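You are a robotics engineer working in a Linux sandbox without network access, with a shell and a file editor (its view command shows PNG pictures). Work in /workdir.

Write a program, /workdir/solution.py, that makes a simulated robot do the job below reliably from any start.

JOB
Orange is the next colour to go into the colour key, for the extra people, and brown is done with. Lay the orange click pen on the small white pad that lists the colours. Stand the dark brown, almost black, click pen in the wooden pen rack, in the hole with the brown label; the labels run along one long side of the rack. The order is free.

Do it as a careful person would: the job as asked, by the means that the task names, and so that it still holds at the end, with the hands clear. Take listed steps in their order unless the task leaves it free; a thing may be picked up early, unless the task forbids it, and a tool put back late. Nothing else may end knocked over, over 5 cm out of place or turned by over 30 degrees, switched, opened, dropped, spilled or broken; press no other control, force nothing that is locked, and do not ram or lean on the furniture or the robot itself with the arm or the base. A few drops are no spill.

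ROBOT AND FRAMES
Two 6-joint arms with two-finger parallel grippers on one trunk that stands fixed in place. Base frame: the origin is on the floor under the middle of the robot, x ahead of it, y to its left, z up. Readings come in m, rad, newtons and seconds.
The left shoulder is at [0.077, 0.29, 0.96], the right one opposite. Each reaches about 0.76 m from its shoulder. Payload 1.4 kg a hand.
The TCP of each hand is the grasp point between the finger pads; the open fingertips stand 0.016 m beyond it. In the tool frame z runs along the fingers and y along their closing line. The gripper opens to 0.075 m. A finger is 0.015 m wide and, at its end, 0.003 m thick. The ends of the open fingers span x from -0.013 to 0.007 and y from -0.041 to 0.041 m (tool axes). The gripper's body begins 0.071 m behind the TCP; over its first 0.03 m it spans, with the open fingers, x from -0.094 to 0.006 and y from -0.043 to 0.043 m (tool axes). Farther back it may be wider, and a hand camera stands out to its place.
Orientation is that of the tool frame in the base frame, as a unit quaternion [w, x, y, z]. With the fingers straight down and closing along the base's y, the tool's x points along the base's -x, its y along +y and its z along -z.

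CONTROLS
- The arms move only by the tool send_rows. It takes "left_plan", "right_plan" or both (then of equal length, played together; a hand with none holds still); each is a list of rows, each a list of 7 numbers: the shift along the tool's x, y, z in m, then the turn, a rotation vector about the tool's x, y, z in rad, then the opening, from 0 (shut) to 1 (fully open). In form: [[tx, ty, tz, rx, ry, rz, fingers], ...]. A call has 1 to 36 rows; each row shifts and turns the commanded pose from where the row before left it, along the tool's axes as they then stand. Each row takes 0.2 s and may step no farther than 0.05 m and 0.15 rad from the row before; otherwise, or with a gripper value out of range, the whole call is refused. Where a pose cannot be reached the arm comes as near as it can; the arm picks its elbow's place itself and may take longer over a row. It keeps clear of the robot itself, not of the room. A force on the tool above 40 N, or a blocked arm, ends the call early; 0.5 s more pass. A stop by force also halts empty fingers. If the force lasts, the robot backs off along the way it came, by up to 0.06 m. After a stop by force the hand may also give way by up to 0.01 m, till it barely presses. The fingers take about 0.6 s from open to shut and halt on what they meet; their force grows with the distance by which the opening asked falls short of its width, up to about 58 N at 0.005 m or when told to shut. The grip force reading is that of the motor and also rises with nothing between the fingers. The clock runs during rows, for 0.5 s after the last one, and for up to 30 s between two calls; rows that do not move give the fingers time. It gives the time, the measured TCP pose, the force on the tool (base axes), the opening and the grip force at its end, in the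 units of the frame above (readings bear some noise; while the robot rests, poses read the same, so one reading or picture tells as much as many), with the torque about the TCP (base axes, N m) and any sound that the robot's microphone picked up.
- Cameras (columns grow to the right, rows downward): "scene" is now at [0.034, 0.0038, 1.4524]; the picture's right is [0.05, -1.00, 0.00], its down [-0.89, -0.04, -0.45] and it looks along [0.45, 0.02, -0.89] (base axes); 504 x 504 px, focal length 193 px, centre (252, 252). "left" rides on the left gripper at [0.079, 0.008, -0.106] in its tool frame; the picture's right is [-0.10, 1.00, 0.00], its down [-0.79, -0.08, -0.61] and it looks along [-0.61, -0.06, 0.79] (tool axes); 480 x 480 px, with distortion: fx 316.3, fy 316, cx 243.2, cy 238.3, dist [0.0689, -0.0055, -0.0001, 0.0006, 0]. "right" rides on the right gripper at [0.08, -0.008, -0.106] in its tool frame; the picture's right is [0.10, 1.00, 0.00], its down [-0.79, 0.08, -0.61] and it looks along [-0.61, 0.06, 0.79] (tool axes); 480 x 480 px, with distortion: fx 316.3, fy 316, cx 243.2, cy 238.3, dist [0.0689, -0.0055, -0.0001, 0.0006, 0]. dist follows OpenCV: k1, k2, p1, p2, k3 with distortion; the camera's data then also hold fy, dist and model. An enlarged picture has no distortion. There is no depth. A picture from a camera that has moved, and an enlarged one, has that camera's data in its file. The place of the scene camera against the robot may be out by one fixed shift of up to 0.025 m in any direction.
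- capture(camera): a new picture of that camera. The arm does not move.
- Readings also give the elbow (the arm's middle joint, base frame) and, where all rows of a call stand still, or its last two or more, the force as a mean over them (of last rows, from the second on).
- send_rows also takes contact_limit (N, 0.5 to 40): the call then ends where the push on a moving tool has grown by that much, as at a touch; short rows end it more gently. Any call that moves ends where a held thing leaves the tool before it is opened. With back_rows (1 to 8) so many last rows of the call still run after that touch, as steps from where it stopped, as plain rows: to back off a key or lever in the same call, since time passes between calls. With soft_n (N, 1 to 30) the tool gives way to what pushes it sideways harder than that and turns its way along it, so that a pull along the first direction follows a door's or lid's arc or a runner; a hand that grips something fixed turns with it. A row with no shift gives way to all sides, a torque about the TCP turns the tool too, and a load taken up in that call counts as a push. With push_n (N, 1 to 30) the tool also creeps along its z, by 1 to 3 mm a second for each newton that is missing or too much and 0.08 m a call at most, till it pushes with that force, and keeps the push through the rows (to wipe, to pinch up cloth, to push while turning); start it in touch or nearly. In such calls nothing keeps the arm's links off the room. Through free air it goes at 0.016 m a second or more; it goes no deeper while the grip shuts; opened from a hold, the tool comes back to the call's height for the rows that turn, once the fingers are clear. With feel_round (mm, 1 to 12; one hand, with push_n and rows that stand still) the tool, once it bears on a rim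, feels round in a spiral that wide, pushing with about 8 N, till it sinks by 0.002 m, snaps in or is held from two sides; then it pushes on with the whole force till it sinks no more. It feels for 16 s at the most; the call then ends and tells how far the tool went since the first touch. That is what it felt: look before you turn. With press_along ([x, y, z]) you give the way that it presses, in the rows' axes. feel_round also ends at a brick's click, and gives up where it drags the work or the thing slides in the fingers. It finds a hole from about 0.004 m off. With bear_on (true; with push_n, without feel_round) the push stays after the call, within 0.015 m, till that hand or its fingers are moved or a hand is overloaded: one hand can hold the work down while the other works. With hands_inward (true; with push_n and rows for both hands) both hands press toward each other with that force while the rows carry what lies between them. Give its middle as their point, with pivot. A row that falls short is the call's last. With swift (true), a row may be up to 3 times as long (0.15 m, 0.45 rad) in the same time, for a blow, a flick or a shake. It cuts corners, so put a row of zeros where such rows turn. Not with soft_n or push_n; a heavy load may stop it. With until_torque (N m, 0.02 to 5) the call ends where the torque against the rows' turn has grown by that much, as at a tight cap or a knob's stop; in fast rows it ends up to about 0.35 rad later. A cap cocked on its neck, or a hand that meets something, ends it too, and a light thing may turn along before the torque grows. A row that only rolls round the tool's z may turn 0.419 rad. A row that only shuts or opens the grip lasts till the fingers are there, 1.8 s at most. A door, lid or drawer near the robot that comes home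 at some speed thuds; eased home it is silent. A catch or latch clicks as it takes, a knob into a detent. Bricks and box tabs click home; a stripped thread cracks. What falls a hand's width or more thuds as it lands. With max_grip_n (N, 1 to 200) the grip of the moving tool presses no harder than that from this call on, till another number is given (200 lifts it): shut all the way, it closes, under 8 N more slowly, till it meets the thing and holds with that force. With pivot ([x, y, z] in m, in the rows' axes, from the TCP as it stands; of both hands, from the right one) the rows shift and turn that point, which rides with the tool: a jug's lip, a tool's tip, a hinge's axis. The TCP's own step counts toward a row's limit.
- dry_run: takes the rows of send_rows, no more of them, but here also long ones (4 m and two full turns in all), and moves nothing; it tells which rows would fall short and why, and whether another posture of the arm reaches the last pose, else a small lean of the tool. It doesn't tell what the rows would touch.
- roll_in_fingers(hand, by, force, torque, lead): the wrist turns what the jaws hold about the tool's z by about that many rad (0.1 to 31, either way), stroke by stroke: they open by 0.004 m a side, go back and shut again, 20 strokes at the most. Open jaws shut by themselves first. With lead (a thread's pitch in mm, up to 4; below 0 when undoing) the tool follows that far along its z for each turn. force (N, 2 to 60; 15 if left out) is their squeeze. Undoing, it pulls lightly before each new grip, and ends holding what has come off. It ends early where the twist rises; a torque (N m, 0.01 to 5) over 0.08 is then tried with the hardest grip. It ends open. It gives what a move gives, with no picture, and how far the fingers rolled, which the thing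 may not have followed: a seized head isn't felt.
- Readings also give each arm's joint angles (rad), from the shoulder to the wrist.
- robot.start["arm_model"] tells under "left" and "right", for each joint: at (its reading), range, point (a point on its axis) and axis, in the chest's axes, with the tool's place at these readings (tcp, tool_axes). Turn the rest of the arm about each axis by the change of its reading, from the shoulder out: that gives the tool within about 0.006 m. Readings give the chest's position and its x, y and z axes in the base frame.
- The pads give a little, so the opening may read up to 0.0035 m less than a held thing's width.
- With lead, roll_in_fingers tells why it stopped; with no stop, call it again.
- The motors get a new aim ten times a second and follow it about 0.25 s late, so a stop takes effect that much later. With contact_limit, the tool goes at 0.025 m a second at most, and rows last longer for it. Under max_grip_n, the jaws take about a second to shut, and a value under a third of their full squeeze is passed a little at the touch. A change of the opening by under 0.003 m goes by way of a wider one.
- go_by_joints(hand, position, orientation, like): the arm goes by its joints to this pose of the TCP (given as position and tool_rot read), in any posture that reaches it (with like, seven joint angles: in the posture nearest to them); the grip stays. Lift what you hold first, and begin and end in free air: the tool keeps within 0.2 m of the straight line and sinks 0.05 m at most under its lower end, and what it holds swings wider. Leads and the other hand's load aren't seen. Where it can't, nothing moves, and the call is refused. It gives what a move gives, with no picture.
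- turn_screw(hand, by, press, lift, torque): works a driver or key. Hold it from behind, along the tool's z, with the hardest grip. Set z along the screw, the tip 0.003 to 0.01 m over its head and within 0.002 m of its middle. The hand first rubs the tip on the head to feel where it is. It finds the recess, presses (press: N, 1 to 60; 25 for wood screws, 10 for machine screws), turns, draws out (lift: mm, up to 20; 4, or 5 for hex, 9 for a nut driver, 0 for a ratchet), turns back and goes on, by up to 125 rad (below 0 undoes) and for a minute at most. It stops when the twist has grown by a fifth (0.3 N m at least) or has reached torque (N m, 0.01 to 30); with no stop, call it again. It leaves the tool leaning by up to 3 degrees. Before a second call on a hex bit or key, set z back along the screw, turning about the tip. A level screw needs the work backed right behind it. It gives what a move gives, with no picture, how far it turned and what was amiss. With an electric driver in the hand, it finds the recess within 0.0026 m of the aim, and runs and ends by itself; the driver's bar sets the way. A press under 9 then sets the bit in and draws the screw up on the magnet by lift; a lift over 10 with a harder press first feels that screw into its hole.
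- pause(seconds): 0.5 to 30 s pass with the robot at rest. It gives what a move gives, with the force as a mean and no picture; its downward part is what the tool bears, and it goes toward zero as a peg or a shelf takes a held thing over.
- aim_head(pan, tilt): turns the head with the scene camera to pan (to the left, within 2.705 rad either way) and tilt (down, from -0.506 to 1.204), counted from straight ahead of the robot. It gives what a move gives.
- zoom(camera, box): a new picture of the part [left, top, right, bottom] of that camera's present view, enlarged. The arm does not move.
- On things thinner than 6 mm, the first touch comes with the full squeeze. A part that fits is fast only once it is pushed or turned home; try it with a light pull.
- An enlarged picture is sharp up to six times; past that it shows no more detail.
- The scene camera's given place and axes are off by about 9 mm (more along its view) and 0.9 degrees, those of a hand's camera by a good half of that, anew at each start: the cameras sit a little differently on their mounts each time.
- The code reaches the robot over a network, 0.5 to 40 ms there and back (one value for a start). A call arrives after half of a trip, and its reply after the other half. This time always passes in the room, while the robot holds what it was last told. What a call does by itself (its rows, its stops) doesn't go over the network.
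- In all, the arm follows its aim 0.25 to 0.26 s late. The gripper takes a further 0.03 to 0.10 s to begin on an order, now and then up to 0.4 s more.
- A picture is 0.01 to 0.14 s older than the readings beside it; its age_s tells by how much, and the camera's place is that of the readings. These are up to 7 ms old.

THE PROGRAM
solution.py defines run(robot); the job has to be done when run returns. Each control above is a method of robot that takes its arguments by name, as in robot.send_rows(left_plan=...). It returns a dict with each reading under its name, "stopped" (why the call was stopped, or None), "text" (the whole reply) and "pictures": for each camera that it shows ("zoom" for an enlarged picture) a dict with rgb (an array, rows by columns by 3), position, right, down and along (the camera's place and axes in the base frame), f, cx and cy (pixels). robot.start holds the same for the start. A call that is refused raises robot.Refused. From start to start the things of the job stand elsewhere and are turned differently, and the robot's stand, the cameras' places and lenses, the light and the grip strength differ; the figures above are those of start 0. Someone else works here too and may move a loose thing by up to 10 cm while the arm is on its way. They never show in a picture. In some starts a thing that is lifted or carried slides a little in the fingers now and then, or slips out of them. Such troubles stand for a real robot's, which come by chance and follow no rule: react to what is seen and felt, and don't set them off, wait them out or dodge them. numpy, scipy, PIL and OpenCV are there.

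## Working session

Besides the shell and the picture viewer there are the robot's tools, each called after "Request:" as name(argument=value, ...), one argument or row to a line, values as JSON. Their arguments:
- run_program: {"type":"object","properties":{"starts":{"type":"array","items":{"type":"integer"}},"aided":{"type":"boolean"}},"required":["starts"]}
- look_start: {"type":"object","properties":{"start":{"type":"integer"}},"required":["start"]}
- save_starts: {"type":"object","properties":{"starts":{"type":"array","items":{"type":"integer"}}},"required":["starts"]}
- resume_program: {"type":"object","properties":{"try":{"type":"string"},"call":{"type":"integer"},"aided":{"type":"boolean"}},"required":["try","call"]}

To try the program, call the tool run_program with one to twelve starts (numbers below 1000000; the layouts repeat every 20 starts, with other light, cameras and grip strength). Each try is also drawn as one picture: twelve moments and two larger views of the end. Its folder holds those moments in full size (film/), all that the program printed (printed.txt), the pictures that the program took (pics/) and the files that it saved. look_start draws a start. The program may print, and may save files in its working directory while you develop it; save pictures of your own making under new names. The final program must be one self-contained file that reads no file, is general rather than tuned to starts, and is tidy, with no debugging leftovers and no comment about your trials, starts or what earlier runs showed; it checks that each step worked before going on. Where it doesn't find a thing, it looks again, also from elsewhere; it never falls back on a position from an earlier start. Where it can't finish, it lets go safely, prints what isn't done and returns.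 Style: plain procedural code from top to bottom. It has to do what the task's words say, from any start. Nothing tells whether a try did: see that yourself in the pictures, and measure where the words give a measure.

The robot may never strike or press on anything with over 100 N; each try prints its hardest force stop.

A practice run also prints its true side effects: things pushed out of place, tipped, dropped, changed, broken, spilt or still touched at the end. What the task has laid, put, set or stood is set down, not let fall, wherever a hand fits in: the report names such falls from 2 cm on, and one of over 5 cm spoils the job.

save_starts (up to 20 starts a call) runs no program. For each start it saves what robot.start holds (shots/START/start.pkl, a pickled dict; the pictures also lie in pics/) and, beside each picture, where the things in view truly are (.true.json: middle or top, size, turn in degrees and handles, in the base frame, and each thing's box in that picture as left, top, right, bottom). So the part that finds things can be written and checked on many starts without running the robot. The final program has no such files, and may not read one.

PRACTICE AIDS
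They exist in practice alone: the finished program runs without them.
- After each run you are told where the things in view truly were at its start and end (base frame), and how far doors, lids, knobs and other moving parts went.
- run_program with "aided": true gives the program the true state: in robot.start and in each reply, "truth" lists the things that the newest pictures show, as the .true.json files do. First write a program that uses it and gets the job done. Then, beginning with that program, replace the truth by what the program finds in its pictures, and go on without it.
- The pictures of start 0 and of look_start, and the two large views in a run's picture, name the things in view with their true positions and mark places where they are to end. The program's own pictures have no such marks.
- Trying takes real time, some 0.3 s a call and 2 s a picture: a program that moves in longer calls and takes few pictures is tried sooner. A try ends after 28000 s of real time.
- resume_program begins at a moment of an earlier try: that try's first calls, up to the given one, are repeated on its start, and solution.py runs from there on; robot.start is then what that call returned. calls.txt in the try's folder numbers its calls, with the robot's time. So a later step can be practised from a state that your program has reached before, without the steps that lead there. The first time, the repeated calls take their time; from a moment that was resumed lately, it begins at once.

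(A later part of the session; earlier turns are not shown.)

View /workdir/dev/sheet_scene0.png

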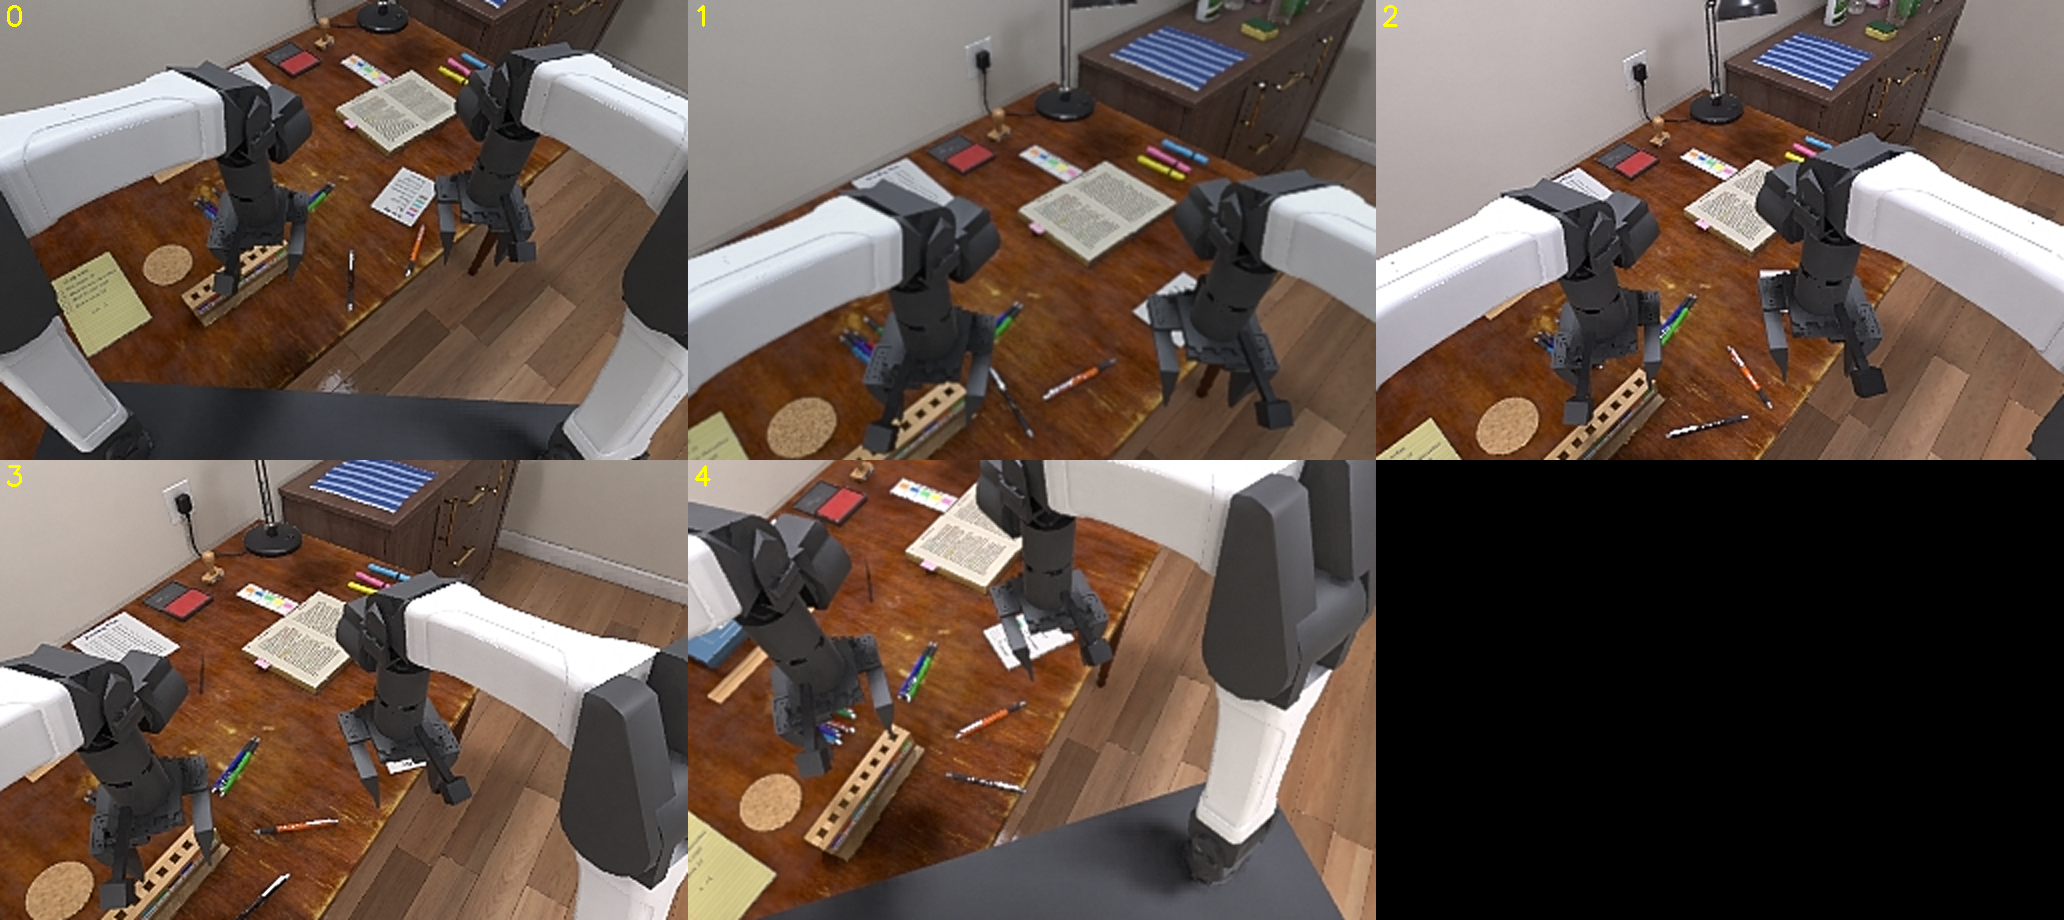

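View /workdir/dev/sheet_left0.png

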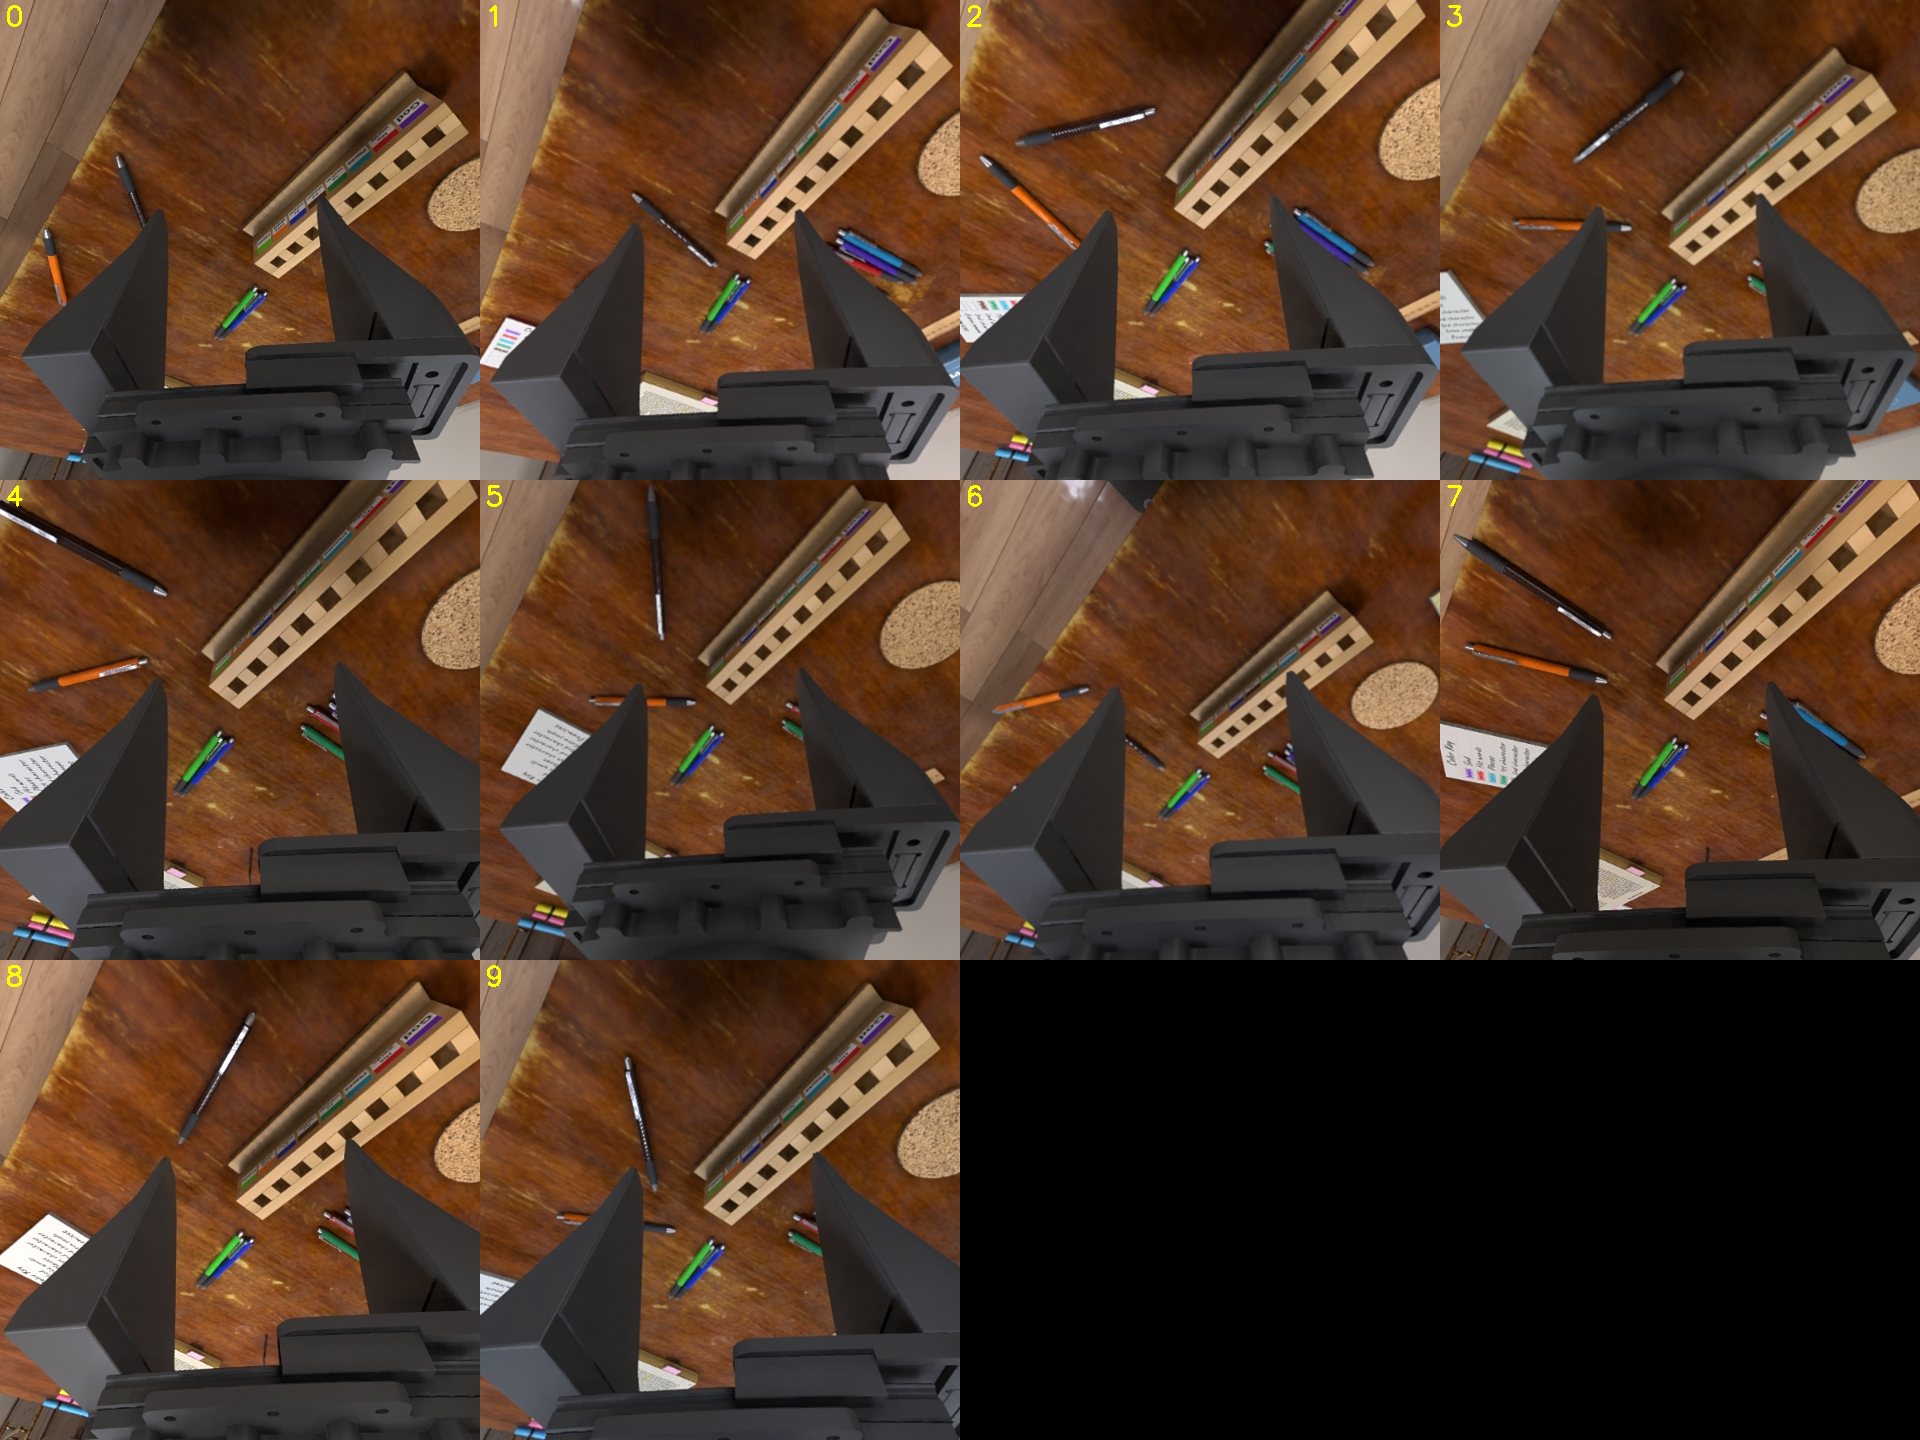

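```bash
cd /workdir; cat > dev/cams.py <<'E'
import pickle,json,numpy as np
from scipy.spatial.transform import Rotation as Rot
np.set_printoptions(precision=4,suppress=True,linewidth=200)
for s in range(20):
    d=pickle.load(open(f'shots/{s}/start.pkl','rb'))
    for h in ['left','right']:
        q=d[h+'_tool_rot'];R=Rot.from_quat(q[1:]+q[:1]).as_matrix();p=np.array(d[h+'_position'])
        c=d['pictures'][h]
        print(s,h,R.T@(c['position']-p),R.T@c['along'],R.T@c['right'],c['f'],c['cx'],c['cy'],c['dist'],c['rgb'].shape)
    c=d['pictures']['scene'];print('   ',c['position'],c['f'],c.get('dist'),c['rgb'].shape)
E
python3 dev/cams.py
```

```text
0 left [ 0.0798  0.008  -0.1061] [-0.6084 -0.0594  0.7914] [-0.0979  0.9952 -0.0006] 316.3 243.2 238.3 [ 0.0689 -0.0055 -0.0001  0.0006  0.    ] (480, 480, 3)
0 right [ 0.0797 -0.0094 -0.1062] [-0.609   0.0601  0.7908] [ 0.0974  0.9952 -0.0007] 316.3 243.2 238.3 [ 0.0689 -0.0055 -0.0001  0.0006  0.    ] (480, 480, 3)
    [0.034  0.0038 1.4524] 193.2 None (504, 504, 3)
1 left [ 0.08    0.0081 -0.1063] [-0.6086 -0.058   0.7914] [-0.0971  0.9952 -0.0017] 316.3 243.2 238.3 [ 0.0689 -0.0055 -0.0001  0.0006  0.    ] (480, 480, 3)
1 right [ 0.0799 -0.0093 -0.1064] [-0.6088  0.0605  0.7911] [ 0.0985  0.9951 -0.0001] 316.3 243.2 238.3 [ 0.0689 -0.0055 -0.0001  0.0006  0.    ] (480, 480, 3)
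    [ 0.0564 -0.0001  1.4745] 256.6 None (504, 504, 3)
2 left [ 0.0793  0.0071 -0.1063] [-0.6096 -0.0609  0.7903] [-0.0966  0.9952  0.0021] 316.3 243.2 238.3 [ 0.0689 -0.0055 -0.0001  0.0006  0.    ] (480, 480, 3)
2 right [ 0.0786 -0.0065 -0.1065] [-0.6083  0.0594  0.7915] [0.0981 0.9951 0.0007] 316.3 243.2 238.3 [ 0.0689 -0.0055 -0.0001  0.0006  0.    ] (480, 480, 3)
    [ 0.0518 -0.0112  1.4697] 216.1 None (504, 504, 3)
3 left [ 0.0803  0.0075 -0.1065] [-0.6098 -0.0598  0.7903] [-0.0974  0.9952  0.0001] 316.3 243.2 238.3 [ 0.0689 -0.0055 -0.0001  0.0006  0.    ] (480, 480, 3)
3 right [ 0.0783 -0.0089 -0.1066] [-0.6097  0.0627  0.7902] [ 0.0982  0.9952 -0.0032] 316.3 243.2 238.3 [ 0.0689 -0.0055 -0.0001  0.0006  0.    ] (480, 480, 3)
    [ 0.0477 -0.0193  1.4666] 235.3 None (504, 504, 3)
4 left [ 0.0799  0.0075 -0.1065] [-0.609  -0.0593  0.7909] [-0.0973  0.9952 -0.0004] 316.3 243.2 238.3 [ 0.0689 -0.0055 -0.0001  0.0006  0.    ] (480, 480, 3)
4 right [ 0.0782 -0.0083 -0.1062] [-0.6084  0.0615  0.7912] [ 0.0982  0.9951 -0.0018] 316.3 243.2 238.3 [ 0.0689 -0.0055 -0.0001  0.0006  0.    ] (480, 480, 3)
    [ 0.0241 -0.0218  1.4475] 207.3 None (504, 504, 3)
5 left [ 0.0789  0.0082 -0.1066] [-0.6099 -0.0604  0.7902] [-0.0976  0.9952  0.0007] 316.3 243.2 238.3 [ 0.0689 -0.0055 -0.0001  0.0006  0.    ] (480, 480, 3)
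5 right [ 0.0807 -0.0071 -0.1067] [-0.6089  0.0587  0.791 ] [0.0969 0.9953 0.0008] 316.3 243.2 238.3 [ 0.0689 -0.0055 -0.0001  0.0006  0.    ] (480, 480, 3)
    [ 0.0365 -0.0082  1.4546] 240.4 None (504, 504, 3)
6 left [ 0.079   0.0073 -0.1065] [-0.6101 -0.0616  0.7899] [-0.0978  0.9952  0.0021] 316.3 243.2 238.3 [ 0.0689 -0.0055 -0.0001  0.0006  0.    ] (480, 480, 3)
6 right [ 0.0789 -0.006  -0.1066] [-0.6091  0.0577  0.7909] [0.0962 0.9953 0.0015] 316.3 243.2 238.3 [ 0.0689 -0.0055 -0.0001  0.0006  0.    ] (480, 480, 3)
    [ 0.0421 -0.0212  1.4615] 219.8 None (504, 504, 3)
7 left [ 0.0794  0.0086 -0.1067] [-0.6096 -0.0589  0.7905] [-0.0968  0.9953 -0.0004] 316.3 243.2 238.3 [ 0.0689 -0.0055 -0.0001  0.0006  0.    ] (480, 480, 3)
7 right [ 0.0808 -0.0087 -0.1068] [-0.6084  0.0596  0.7913] [0.0974 0.9952 0.0001] 316.3 243.2 238.3 [ 0.0689 -0.0055 -0.0001  0.0006  0.    ] (480, 480, 3)
    [0.042  0.004  1.4591] 249.2 None (504, 504, 3)
8 left [ 0.0791  0.0073 -0.1064] [-0.6109 -0.0609  0.7894] [-0.0982  0.9951  0.0007] 316.3 243.2 238.3 [ 0.0689 -0.0055 -0.0001  0.0006  0.    ] (480, 480, 3)
8 right [ 0.0796 -0.0064 -0.1064] [-0.609   0.0577  0.791 ] [0.096  0.9953 0.0014] 316.3 243.2 238.3 [ 0.0689 -0.0055 -0.0001  0.0006  0.    ] (480, 480, 3)
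    [ 0.0358 -0.0094  1.4541] 199.1 None (504, 504, 3)
9 left [ 0.0789  0.0083 -0.1065] [-0.6098 -0.0609  0.7902] [-0.099   0.995   0.0003] 316.3 243.2 238.3 [ 0.0689 -0.0055 -0.0001  0.0006  0.    ] (480, 480, 3)
9 right [ 0.0789 -0.0075 -0.1036] [-0.61    0.0599  0.7902] [ 0.0957  0.9955 -0.0015] 316.3 243.2 238.3 [ 0.0689 -0.0055 -0.0001  0.0006  0.    ] (480, 480, 3)
    [0.0292 0.0155 1.4499] 200.9 None (504, 504, 3)
10 left [ 0.08    0.0076 -0.1068] [-0.6088 -0.0608  0.7911] [-0.0992  0.9951  0.0002] 316.3 243.2 238.3 [ 0.0689 -0.0055 -0.0001  0.0006  0.    ] (480, 480, 3)
10 right [ 0.0789 -0.0091 -0.1065] [-0.6099  0.0599  0.7901] [ 0.0961  0.9953 -0.0013] 316.3 243.2 238.3 [ 0.0689 -0.0055 -0.0001  0.0006  0.    ] (480, 480, 3)
    [ 0.0434 -0.0067  1.4605] 256.2 None (504, 504, 3)
11 left [ 0.0797  0.0082 -0.1062] [-0.6091 -0.0589  0.791 ] [-0.0941  0.9955  0.0015] 316.3 243.2 238.3 [ 0.0689 -0.0055 -0.0001  0.0006  0.    ] (480, 480, 3)
11 right [ 0.0798 -0.0087 -0.1068] [-0.6087  0.0599  0.7912] [0.0996 0.995  0.0014] 316.3 243.2 238.3 [ 0.0689 -0.0055 -0.0001  0.0006  0.    ] (480, 480, 3)
    [0.0374 0.005  1.4552] 215.4 None (504, 504, 3)
12 left [ 0.0789  0.0083 -0.1065] [-0.6119 -0.0584  0.7889] [-0.0961  0.9954 -0.0008] 316.3 243.2 238.3 [ 0.0689 -0.0055 -0.0001  0.0006  0.    ] (480, 480, 3)
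12 right [ 0.0811 -0.0078 -0.1065] [-0.6103  0.061   0.7898] [ 0.0973  0.9952 -0.0016] 316.3 243.2 238.3 [ 0.0689 -0.0055 -0.0001  0.0006  0.    ] (480, 480, 3)
    [ 0.0498 -0.0136  1.4679] 209.5 None (504, 504, 3)
13 left [ 0.0792  0.0087 -0.1067] [-0.6082 -0.059   0.7916] [-0.0985  0.9951 -0.0016] 316.3 243.2 238.3 [ 0.0689 -0.0055 -0.0001  0.0006  0.    ] (480, 480, 3)
13 right [ 0.081  -0.0084 -0.1066] [-0.6092  0.0616  0.7907] [ 0.0976  0.9953 -0.0024] 316.3 243.2 238.3 [ 0.0689 -0.0055 -0.0001  0.0006  0.    ] (480, 480, 3)
    [0.0343 0.0026 1.4525] 256.1 None (504, 504, 3)
14 left [ 0.0792  0.0084 -0.1064] [-0.61   -0.0601  0.7901] [-0.0976  0.9952  0.0004] 316.3 243.2 238.3 [ 0.0689 -0.0055 -0.0001  0.0006  0.    ] (480, 480, 3)
14 right [ 0.081  -0.0078 -0.1065] [-0.6085  0.0599  0.7912] [ 0.0975  0.9952 -0.0003] 316.3 243.2 238.3 [ 0.0689 -0.0055 -0.0001  0.0006  0.    ] (480, 480, 3)
    [ 0.0478 -0.0109  1.4654] 197.6 None (504, 504, 3)
15 left [ 0.0796  0.0066 -0.1063] [-0.6086 -0.0601  0.7912] [-0.0985  0.9951 -0.0001] 316.3 243.2 238.3 [ 0.0689 -0.0055 -0.0001  0.0006  0.    ] (480, 480, 3)
15 right [ 0.078  -0.0065 -0.1064] [-0.6089  0.0566  0.7912] [0.0952 0.9955 0.0022] 316.3 243.2 238.3 [ 0.0689 -0.0055 -0.0001  0.0006  0.    ] (480, 480, 3)
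    [ 0.0398 -0.0113  1.4576] 242.7 None (504, 504, 3)
16 left [ 0.0793  0.0073 -0.1065] [-0.6089 -0.0616  0.7908] [-0.0977  0.9953  0.0022] 316.3 243.2 238.3 [ 0.0689 -0.0055 -0.0001  0.0006  0.    ] (480, 480, 3)
16 right [ 0.0792 -0.006  -0.1063] [-0.6087  0.0571  0.7913] [0.0966 0.9953 0.0025] 316.3 243.2 238.3 [ 0.0689 -0.0055 -0.0001  0.0006  0.    ] (480, 480, 3)
    [ 0.0549 -0.0048  1.4728] 233.1 None (504, 504, 3)
17 left [ 0.0802  0.0078 -0.1061] [-0.6103 -0.0616  0.7898] [-0.0994  0.9951  0.0007] 316.3 243.2 238.3 [ 0.0689 -0.0055 -0.0001  0.0006  0.    ] (480, 480, 3)
17 right [ 0.0788 -0.0092 -0.1067] [-0.609   0.0585  0.791 ] [ 0.0955  0.9954 -0.0002] 316.3 243.2 238.3 [ 0.0689 -0.0055 -0.0001  0.0006  0.    ] (480, 480, 3)
    [ 0.0291 -0.0141  1.4496] 222.7 None (504, 504, 3)
18 left [ 0.0802  0.0078 -0.1066] [-0.6099 -0.0589  0.7902] [-0.0962  0.9953 -0.0002] 316.3 243.2 238.3 [ 0.0689 -0.0055 -0.0001  0.0006  0.    ] (480, 480, 3)
18 right [ 0.0789 -0.0089 -0.1063] [-0.6102  0.0609  0.79  ] [ 0.0985  0.9952 -0.0006] 316.3 243.2 238.3 [ 0.0689 -0.0055 -0.0001  0.0006  0.    ] (480, 480, 3)
    [ 0.0403 -0.0079  1.4578] 211.5 None (504, 504, 3)
19 left [ 0.0803  0.0077 -0.1061] [-0.611  -0.0609  0.7894] [-0.0976  0.9952  0.0012] 316.3 243.2 238.3 [ 0.0689 -0.0055 -0.0001  0.0006  0.    ] (480, 480, 3)
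19 right [ 0.0784 -0.0088 -0.1065] [-0.609   0.0596  0.7909] [0.0974 0.9953 0.    ] 316.3 243.2 238.3 [ 0.0689 -0.0055 -0.0001  0.0006  0.    ] (480, 480, 3)
    [0.0267 0.0077 1.4472] 241.3 None (504, 504, 3)
```

Request:
look_start(
  start=16,
)

```text
time_s: 0.0
left_position: [0.2675, 0.0507, 0.9621]
left_tool_rot: [-0.001, 0.001, 1.0, -0.005]
left_wrist_force: [0.3, 0.0, 1.1]
left_ft_torque: [-0.03, -0.01, 0.0]
left_width: 0.0751
left_grip_force: 0.1
left_joint angles: [0.777, 0.311, 0.0, 1.536, 1.288, 1.562, 0.775]
left_elbow: [0.13, 0.227, 1.2118]
right_position: [0.346, -0.2387, 0.9614]
right_tool_rot: [-0.001, 0.0, 1.0, 0.003]
right_wrist_force: [0.4, 0.0, 0.1]
right_ft_torque: [-0.01, 0.02, -0.01]
right_width: 0.0751
right_grip_force: 0.1
right_joint angles: [0.182, 0.246, 0.0, 1.623, 1.274, 1.566, 0.183]
right_elbow: [0.142, -0.2839, 1.2144]
chest position: [0.0002, 0.0001, 0.9601]
chest axes: [[1.0, 0.0, 0.0], [0.0, 1.0, 0.0], [0.0, 0.0, 1.0]]
head pan, tilt: [-0.047, 0.876]
pictures: runs/002_start16/pics/000_scene.png, runs/002_start16/pics/000_right.png, runs/002_start16/pics/000_left.png
```

```bash
cd /workdir; cat > solution.py <<'E'
import numpy as np, pickle, os
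from scipy.spatial.transform import Rotation as Rot
def pose(r,h):
    q=r[h+'_tool_rot']; return np.array(r[h+'_position']),Rot.from_quat(list(q[1:])+[q[0]]).as_matrix()
def rows(p0,R0,p1,R1,g,n=None):
    rv=Rot.from_matrix(R0.T@R1).as_rotvec()
    n=n or int(max(1,np.ceil(np.linalg.norm(p1-p0)/0.04),np.ceil(np.linalg.norm(rv)/0.13)))
    out=[];R=R0
    for i in range(n):
        out.append([*map(float,R.T@(p1-p0)/n),*map(float,rv/n),g]); R=R@Rot.from_rotvec(rv/n).as_matrix()
    return out
def show(r):
    print({k:v for k,v in r.items() if k not in('pictures','text','truth','arm_model')}); print(r['text']); print({k:{a:b for a,b in v.items() if a!='rgb'} for k,v in r.get('pictures',{}).items()}); print()
def run(robot):
    print(os.getcwd(), dir(robot))
    r=robot.start
    pl,Rl=pose(r,'left');pr,Rr=pose(r,'right')
    r=robot.send_rows(left_plan=rows(pl,Rl,np.array([0.25,0.45,1.0]),Rl,1,10),right_plan=rows(pr,Rr,np.array([0.25,-0.45,1.0]),Rr,1,10)); show(r)
    r=robot.send_rows(left_plan=[[0,0,0,0,0,0,1]]*2); show(r)
    r=robot.send_rows(left_plan=[[0,0,0,0,0,0,1]]*2); show(r)
    r=robot.aim_head(pan=0,tilt=1.0); show(r)
    r=robot.capture(camera='scene'); show(r)
    r=robot.zoom(camera='scene',box=[160,160,344,344]); show(r)
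    r=robot.zoom(camera='scene',box=[160,210,244,294]); show(r)
    r=robot.zoom(camera='scene',box=[230,200,314,284]); show(r)
    r=robot.zoom(camera='scene',box=[250,140,334,200]); show(r)
    r=robot.zoom(camera='left',box=[120,160,360,400]); show(r)
    r=robot.dry_run(left_plan=[[0,0,0,0,1.0,0,1]]); show(r)
    r=robot.go_by_joints(hand='right',position=[0.35,-0.2,0.95],orientation=[0,0,1,0]); show(r)
    r=robot.pause(seconds=0.5); show(r)
E
```

```text
(no output)
```

Request:
run_program(
  starts=[0],
  aided=true,
)

```text
start 0: the program ran to its end; ended at 8 s after 13 calls; force stops 0; side effects: none; picture: runs/003_start0/film.png
truly, at the start (base frame, m): orange click pen middle [0.498, -0.135, 0.765], turned 164.0 degrees; color key pad middle [0.655, -0.121, 0.763], turned 59.0 degrees; brown click pen middle [0.418, -0.001, 0.765], turned -179.0 degrees; brown rack hole top [0.412, 0.21, 0.77], turned -45.0 degrees; pen rack middle [0.403, 0.219, 0.789], turned -45.0 degrees; orange pen clip middle [0.541, -0.148, 0.772], turned to -0.0 degrees (shut 0.0, open 9.0); brown pen clip middle [0.462, 0.0, 0.772], turned to -0.0 degrees (shut 0.0, open 9.0); brown pen button middle [0.482, 0.0, 0.765], slid to -0.0 (shut 0.0, open 0.008); lime green pen button middle [0.574, 0.121, 0.765], slid to -0.0 (shut 0.0, open 0.008); blue pen button middle [0.587, 0.134, 0.765], slid to 0.0035 (shut 0.0, open 0.008); blue pen clip middle [0.595, 0.119, 0.769], turned to -0.0 degrees (shut 0.0, open 9.0); lime green pen clip middle [0.594, 0.116, 0.765], turned to -0.0 degrees (shut 0.0, open 9.0); coaster middle [0.438, 0.382, 0.763], turned -45.0 degrees; lime green click pen middle [0.627, 0.085, 0.765], turned -34.0 degrees; blue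 click pen middle [0.635, 0.097, 0.765], turned -37.0 degrees; notepad middle [0.347, 0.495, 0.763], turned -48.0 degrees
truly, at the end (base frame, m): orange click pen middle [0.498, -0.135, 0.765], turned 164.0 degrees; color key pad middle [0.655, -0.121, 0.763], turned 59.0 degrees; brown click pen middle [0.418, -0.001, 0.765], turned -179.0 degrees; brown rack hole top [0.412, 0.21, 0.77], turned -45.0 degrees; notepad middle [0.347, 0.495, 0.763], turned -48.0 degrees; yellow pencil middle [0.264, 0.568, 0.763], turned 48.0 degrees; orange pen clip middle [0.541, -0.148, 0.772], turned to -0.0 degrees (shut 0.0, open 9.0); eraser middle [0.191, 0.587, 0.766], turned 35.0 degrees; brown pen clip middle [0.462, 0.0, 0.772], turned to -0.0 degrees (shut 0.0, open 9.0); brown pen button middle [0.482, 0.0, 0.765], slid to -0.0 (shut 0.0, open 0.008); coaster middle [0.438, 0.382, 0.763], turned -45.0 degrees; pen rack middle [0.403, 0.219, 0.789], turned -45.0 degrees; teal click pen middle [0.564, 0.314, 0.765], turned 49.0 degrees; purple click pen middle [0.578, 0.311, 0.765], turned 48.0 degrees; lime green pen button middle [0.574, 0.121, 0.765], slid to -0.0 (shut 0.0, open 0.008); red click pen middle [0.578, 0.29, 0.765], turned 52.0 degrees
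truly, parts that move: orange pen clip turns from 0 (shut) to 9 (open) degrees: -0 at the start, -0 to -0 on the way, -0 at the end; brown pen clip turns from 0 (shut) to 9 (open) degrees: -0 at the start, -0 to -0 on the way, -0 at the end; brown pen button slides from 0 (shut) to 8 (open) mm: -0 at the start, -0 to -0 on the way, -0 at the end; lime green pen button slides from 0 (shut) to 8 (open) mm: -0 at the start, -0 to -0 on the way, -0 at the end; blue pen button slides from 0 (shut) to 8 (open) mm: 3.5 at the start, 3.5 to 3.5 on the way, 3.5 at the end; blue pen clip turns from 0 (shut) to 9 (open) degrees: -0 at the start, -0 to -0 on the way, -0 at the end; lime green pen clip turns from 0 (shut) to 9 (open) degrees: -0 at the start, -0 to -0 on the way, -0 at the end; teal pen clip turns from 0 (shut) to 9 (open) degrees: -0 at the start, -0 to -0 on the way, -0 at the end

left_position: [0.2467, 0.4489, 0.9985]
left_tool_rot: [0.003, -0.003, 1.0, 0.007]
left_wrist_force: [-1.6, -1.9, -1.0]
left_ft_torque: [0.06, 0.01, 0.03]
left_width: 0.0752
left_grip_force: 0.0
left_joint angles: [-0.567, 0.0, 0.0, 1.751, 1.379, 1.581, -0.562]
left_elbow: [0.0772, 0.3123, 1.2246]
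right_position: [0.3498, -0.1996, 0.9509]
right_tool_rot: [0.003, 0.0, 1.0, 0.004]
right_wrist_force: [-5.7, -2.3, -2.5]
right_ft_torque: [0.07, -0.01, 0.04]
right_width: 0.0749
right_grip_force: 0.0
right_joint angles: [0.29, 0.291, 0.0, 1.606, 1.239, 1.566, 0.29]
right_elbow: [0.1523, -0.2764, 1.2156]
chest position: [-0.0, 0.0, 0.9599]
chest axes: [[1.0, 0.0001, 0.0], [-0.0001, 1.0, 0.0], [0.0, 0.0, 1.0]]
head pan, tilt: [-0.002, 1.0]
{}

{'stopped': None, 'time_s': 8.0, 'left_position': [0.2468, 0.4488, 0.9985], 'left_tool_rot': [0.003, -0.003, 1.0, 0.007], 'left_wrist_force': [-1.8, -1.9, -1.2], 'left_mean force': [-1.91, -1.81, -1.45], 'left_ft_torque': [0.08, -0.02, 0.04], 'left_width': 0.0752, 'left_grip_force': 0.0, 'left_joint angles': [-0.567, 0.0, 0.0, 1.751, 1.379, 1.581, -0.562], 'left_elbow': [0.0772, 0.3123, 1.2246], 'right_position': [0.3496, -0.1992, 0.9509], 'right_tool_rot': [0.002, -0.001, 1.0, 0.004], 'right_wrist_force': [-3.3, -1.3, -1.2], 'right_mean force': [-3.99, -1.13, -1.37], 'right_ft_torque': [0.06, 0.02, 0.03], 'right_width': 0.0749, 'right_grip_force': 0.1, 'right_joint angles': [0.291, 0.291, 0.0, 1.606, 1.239, 1.564, 0.29], 'right_elbow': [0.1523, -0.2764, 1.2156], 'chest position': [-0.0, -0.0001, 0.9599], 'chest axes': [[1.0, 0.0, 0.0], [0.0, 1.0, 0.0], [0.0, 0.0, 1.0]], 'head pan, tilt': [-0.002, 1.0]}
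time_s: 8.0
left_position: [0.2468, 0.4488, 0.9985]
left_tool_rot: [0.003, -0.003, 1.0, 0.007]
left_wrist_force: [-1.8, -1.9, -1.2]
left_mean force: [-1.91, -1.81, -1.45]
left_ft_torque: [0.08, -0.02, 0.04]
left_width: 0.0752
left_grip_force: 0.0
left_joint angles: [-0.567, 0.0, 0.0, 1.751, 1.379, 1.581, -0.562]
left_elbow: [0.0772, 0.3123, 1.2246]
right_position: [0.3496, -0.1992, 0.9509]
right_tool_rot: [0.002, -0.001, 1.0, 0.004]
right_wrist_force: [-3.3, -1.3, -1.2]
right_mean force: [-3.99, -1.13, -1.37]
right_ft_torque: [0.06, 0.02, 0.03]
right_width: 0.0749
right_grip_force: 0.1
right_joint angles: [0.291, 0.291, 0.0, 1.606, 1.239, 1.564, 0.29]
right_elbow: [0.1523, -0.2764, 1.2156]
chest position: [-0.0, -0.0001, 0.9599]
chest axes: [[1.0, 0.0, 0.0], [0.0, 1.0, 0.0], [0.0, 0.0, 1.0]]
head pan, tilt: [-0.002, 1.0]
{}
```

```bash
cd /workdir; ls -R runs/003_start0; cat runs/003_start0/calls.txt; grep -v -E '^(left_|right_|chest|head|time_s)' runs/003_start0/printed.txt | cut -c1-900 | grep -v "^{'stopped': None, 'time_s'"; grep -E '^(time_s|left_position|right_position)' runs/003_start0/printed.txt | paste - - -
```

```text
runs/003_start0:
calls.txt
film
film.png
pics
printed.txt
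solution.py

runs/003_start0/film:
00_0s.png
01_0s.png
02_6s.png
03_6s.png
04_6s.png
05_6s.png
06_6s.png
07_6s.png
08_6s.png
09_6s.png
10_8s.png
11_8s.png

runs/003_start0/pics:
000_left.json
000_left.png
000_right.json
000_right.png
000_scene.json
000_scene.png
006_scene.json
006_scene.png
007_zoom.json
007_zoom.png
008_zoom.json
008_zoom.png
009_zoom.json
009_zoom.png
010_zoom.json
010_zoom.png
011_zoom.json
011_zoom.png
1 2.6 s send_rows
2 3.5 s send_rows
3 4.4 s send_rows
4 5.5 s aim_head
5 5.5 s capture
6 5.5 s zoom
7 5.6 s zoom
8 5.6 s zoom
9 5.7 s zoom
10 5.7 s zoom
11 5.7 s dry_run
12 7.0 s go_by_joints
13 8.0 s pause
/workdir/runs/003_start0 ['Refused', '__class__', '__delattr__', '__dict__', '__dir__', '__doc__', '__eq__', '__firstlineno__', '__format__', '__ge__', '__getattr__', '__getattribute__', '__getstate__', '__gt__', '__hash__', '__init__', '__init_subclass__', '__le__', '__lt__', '__module__', '__ne__', '__new__', '__reduce__', '__reduce_ex__', '__repr__', '__setattr__', '__sizeof__', '__static_attributes__', '__str__', '__subclasshook__', '__weakref__', '_answer', '_n', 'start']
left joints allow a turn about the tool's z of: [1.396, -2.793]
right joints allow a turn about the tool's z of: [2.793, -1.396]
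{}

left joints allow a turn about the tool's z of: [1.396, -2.793]
{}

left joints allow a turn about the tool's z of: [1.396, -2.793]
{}

{}

{'stopped': None, 'taken': ''}
taken
{'scene': {'position': array([ 0.0441, -0.    ,  1.461 ]), 'right': array([-9.e-04, -1.e+00,  0.e+00]), 'down': array([-8.413e-01,  8.000e-04, -5.406e-01]), 'along': array([ 5.406e-01, -5.000e-04, -8.413e-01]), 'f': 193.2, 'cx': 252.0, 'cy': 252.0, 'age_s': 0.021}}

{'stopped': None, '2.74 times; it has an f, cx and cy of its own': ''}
2.74 times; it has an f, cx and cy of its own
{'zoom': {'position': array([ 0.0441, -0.    ,  1.461 ]), 'right': array([-9.e-04, -1.e+00,  0.e+00]), 'down': array([-8.413e-01,  8.000e-04, -5.406e-01]), 'along': array([ 5.406e-01, -5.000e-04, -8.413e-01]), 'f': 529.1, 'cx': 252.0, 'cy': 252.0, 'age_s': 0.041}}

{'stopped': None, '6.00 times; it has an f, cx and cy of its own': ''}
6.00 times; it has an f, cx and cy of its own
{'zoom': {'position': array([ 0.0441, -0.    ,  1.461 ]), 'right': array([-9.e-04, -1.e+00,  0.e+00]), 'down': array([-8.413e-01,  8.000e-04, -5.406e-01]), 'along': array([ 5.406e-01, -5.000e-04, -8.413e-01]), 'f': 1159.0, 'cx': 552.0, 'cy': 252.0, 'age_s': 0.037}}

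{'stopped': None, '6.00 times; it has an f, cx and cy of its own': ''}
6.00 times; it has an f, cx and cy of its own
{'zoom': {'position': array([ 0.0441, -0.    ,  1.461 ]), 'right': array([-9.e-04, -1.e+00,  0.e+00]), 'down': array([-8.412e-01,  8.000e-04, -5.407e-01]), 'along': array([ 5.407e-01, -5.000e-04, -8.412e-01]), 'f': 1159.0, 'cx': 132.0, 'cy': 312.0, 'age_s': 0.044}}

{'stopped': None, '6.00 times; it has an f, cx and cy of its own': ''}
6.00 times; it has an f, cx and cy of its own
{'zoom': {'position': array([ 0.0441, -0.    ,  1.461 ]), 'right': array([-9.e-04, -1.e+00,  0.e+00]), 'down': array([-8.412e-01,  8.000e-04, -5.407e-01]), 'along': array([ 5.407e-01, -5.000e-04, -8.412e-01]), 'f': 1159.0, 'cx': 12.0, 'cy': 744.0, 'age_s': 0.04}}

{'stopped': None, '2.02 times; it has an f, cx and cy of its own': ''}
2.02 times; it has an f, cx and cy of its own
{'zoom': {'position': array([0.1663, 0.4553, 1.1047]), 'right': array([0.093 , 0.9956, 0.0157]), 'down': array([ 0.7846, -0.0829,  0.6144]), 'along': array([ 0.613 , -0.0448, -0.7888]), 'f': 639.4, 'cx': 246.3, 'cy': 158.0, 'age_s': 0.047}}

{'stopped': None, 'left hand would fall short': 'row 1 (row 1: joint 4 at its end (1 is at the shoulder); short by 0.002 m and 0.785 rad; no clear posture reaches the last pose from here)'}
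left hand would fall short: row 1 (row 1: joint 4 at its end (1 is at the shoulder); short by 0.002 m and 0.785 rad; no clear posture reaches the last pose from here)
{}

{}

{}

time_s: 2.6	left_position: [0.2467, 0.4484, 0.9985]	right_position: [0.2465, -0.4499, 0.9995]
time_s: 3.5	left_position: [0.2467, 0.4487, 0.9985]	right_position: [0.2467, -0.4499, 0.9994]
time_s: 4.4	left_position: [0.2467, 0.4487, 0.9985]	right_position: [0.2467, -0.4499, 0.9995]
time_s: 5.5	left_position: [0.2467, 0.4488, 0.9985]	right_position: [0.2468, -0.4499, 0.9995]
time_s: 7.0	left_position: [0.2467, 0.4489, 0.9985]	right_position: [0.3498, -0.1996, 0.9509]
time_s: 8.0	left_position: [0.2468, 0.4488, 0.9985]	right_position: [0.3496, -0.1992, 0.9509]
```

```bash
cd /workdir; cat > dev/tile.py <<'E'
import sys,cv2,numpy as np,os
def tile(ims,n,out,labels=None,size=None):
    H=max(i.shape[0] for i in ims);W=max(i.shape[1] for i in ims)
    o=[]
    for k,i in enumerate(ims):
        c=np.zeros((H,W,3),np.uint8);c[:i.shape[0],:i.shape[1]]=i if i.ndim==3 else i[...,None]
        if size: c=cv2.resize(c,(size,int(size*H/W)),interpolation=cv2.INTER_AREA)
        if labels: cv2.putText(c,str(labels[k]),(4,16),0,0.5,(0,255,255),1)
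        o.append(c)
    while len(o)%n:o.append(0*o[0])
    cv2.imwrite(out,np.vstack([np.hstack(o[i:i+n]) for i in range(0,len(o),n)]))
if __name__=='__main__':
    n=int(sys.argv[1]);size=int(sys.argv[2]);fs=sys.argv[3:]
    tile([cv2.imread(f) for f in fs],n,'dev/t.png',[f.split('/')[1][:3]+' '+os.path.basename(f)[:-4] for f in fs],size or None)
E
python3 dev/tile.py 3 0 runs/003_start0/pics/0{06,07,08,09,10,11}*.png
```

```text
(no output)
```

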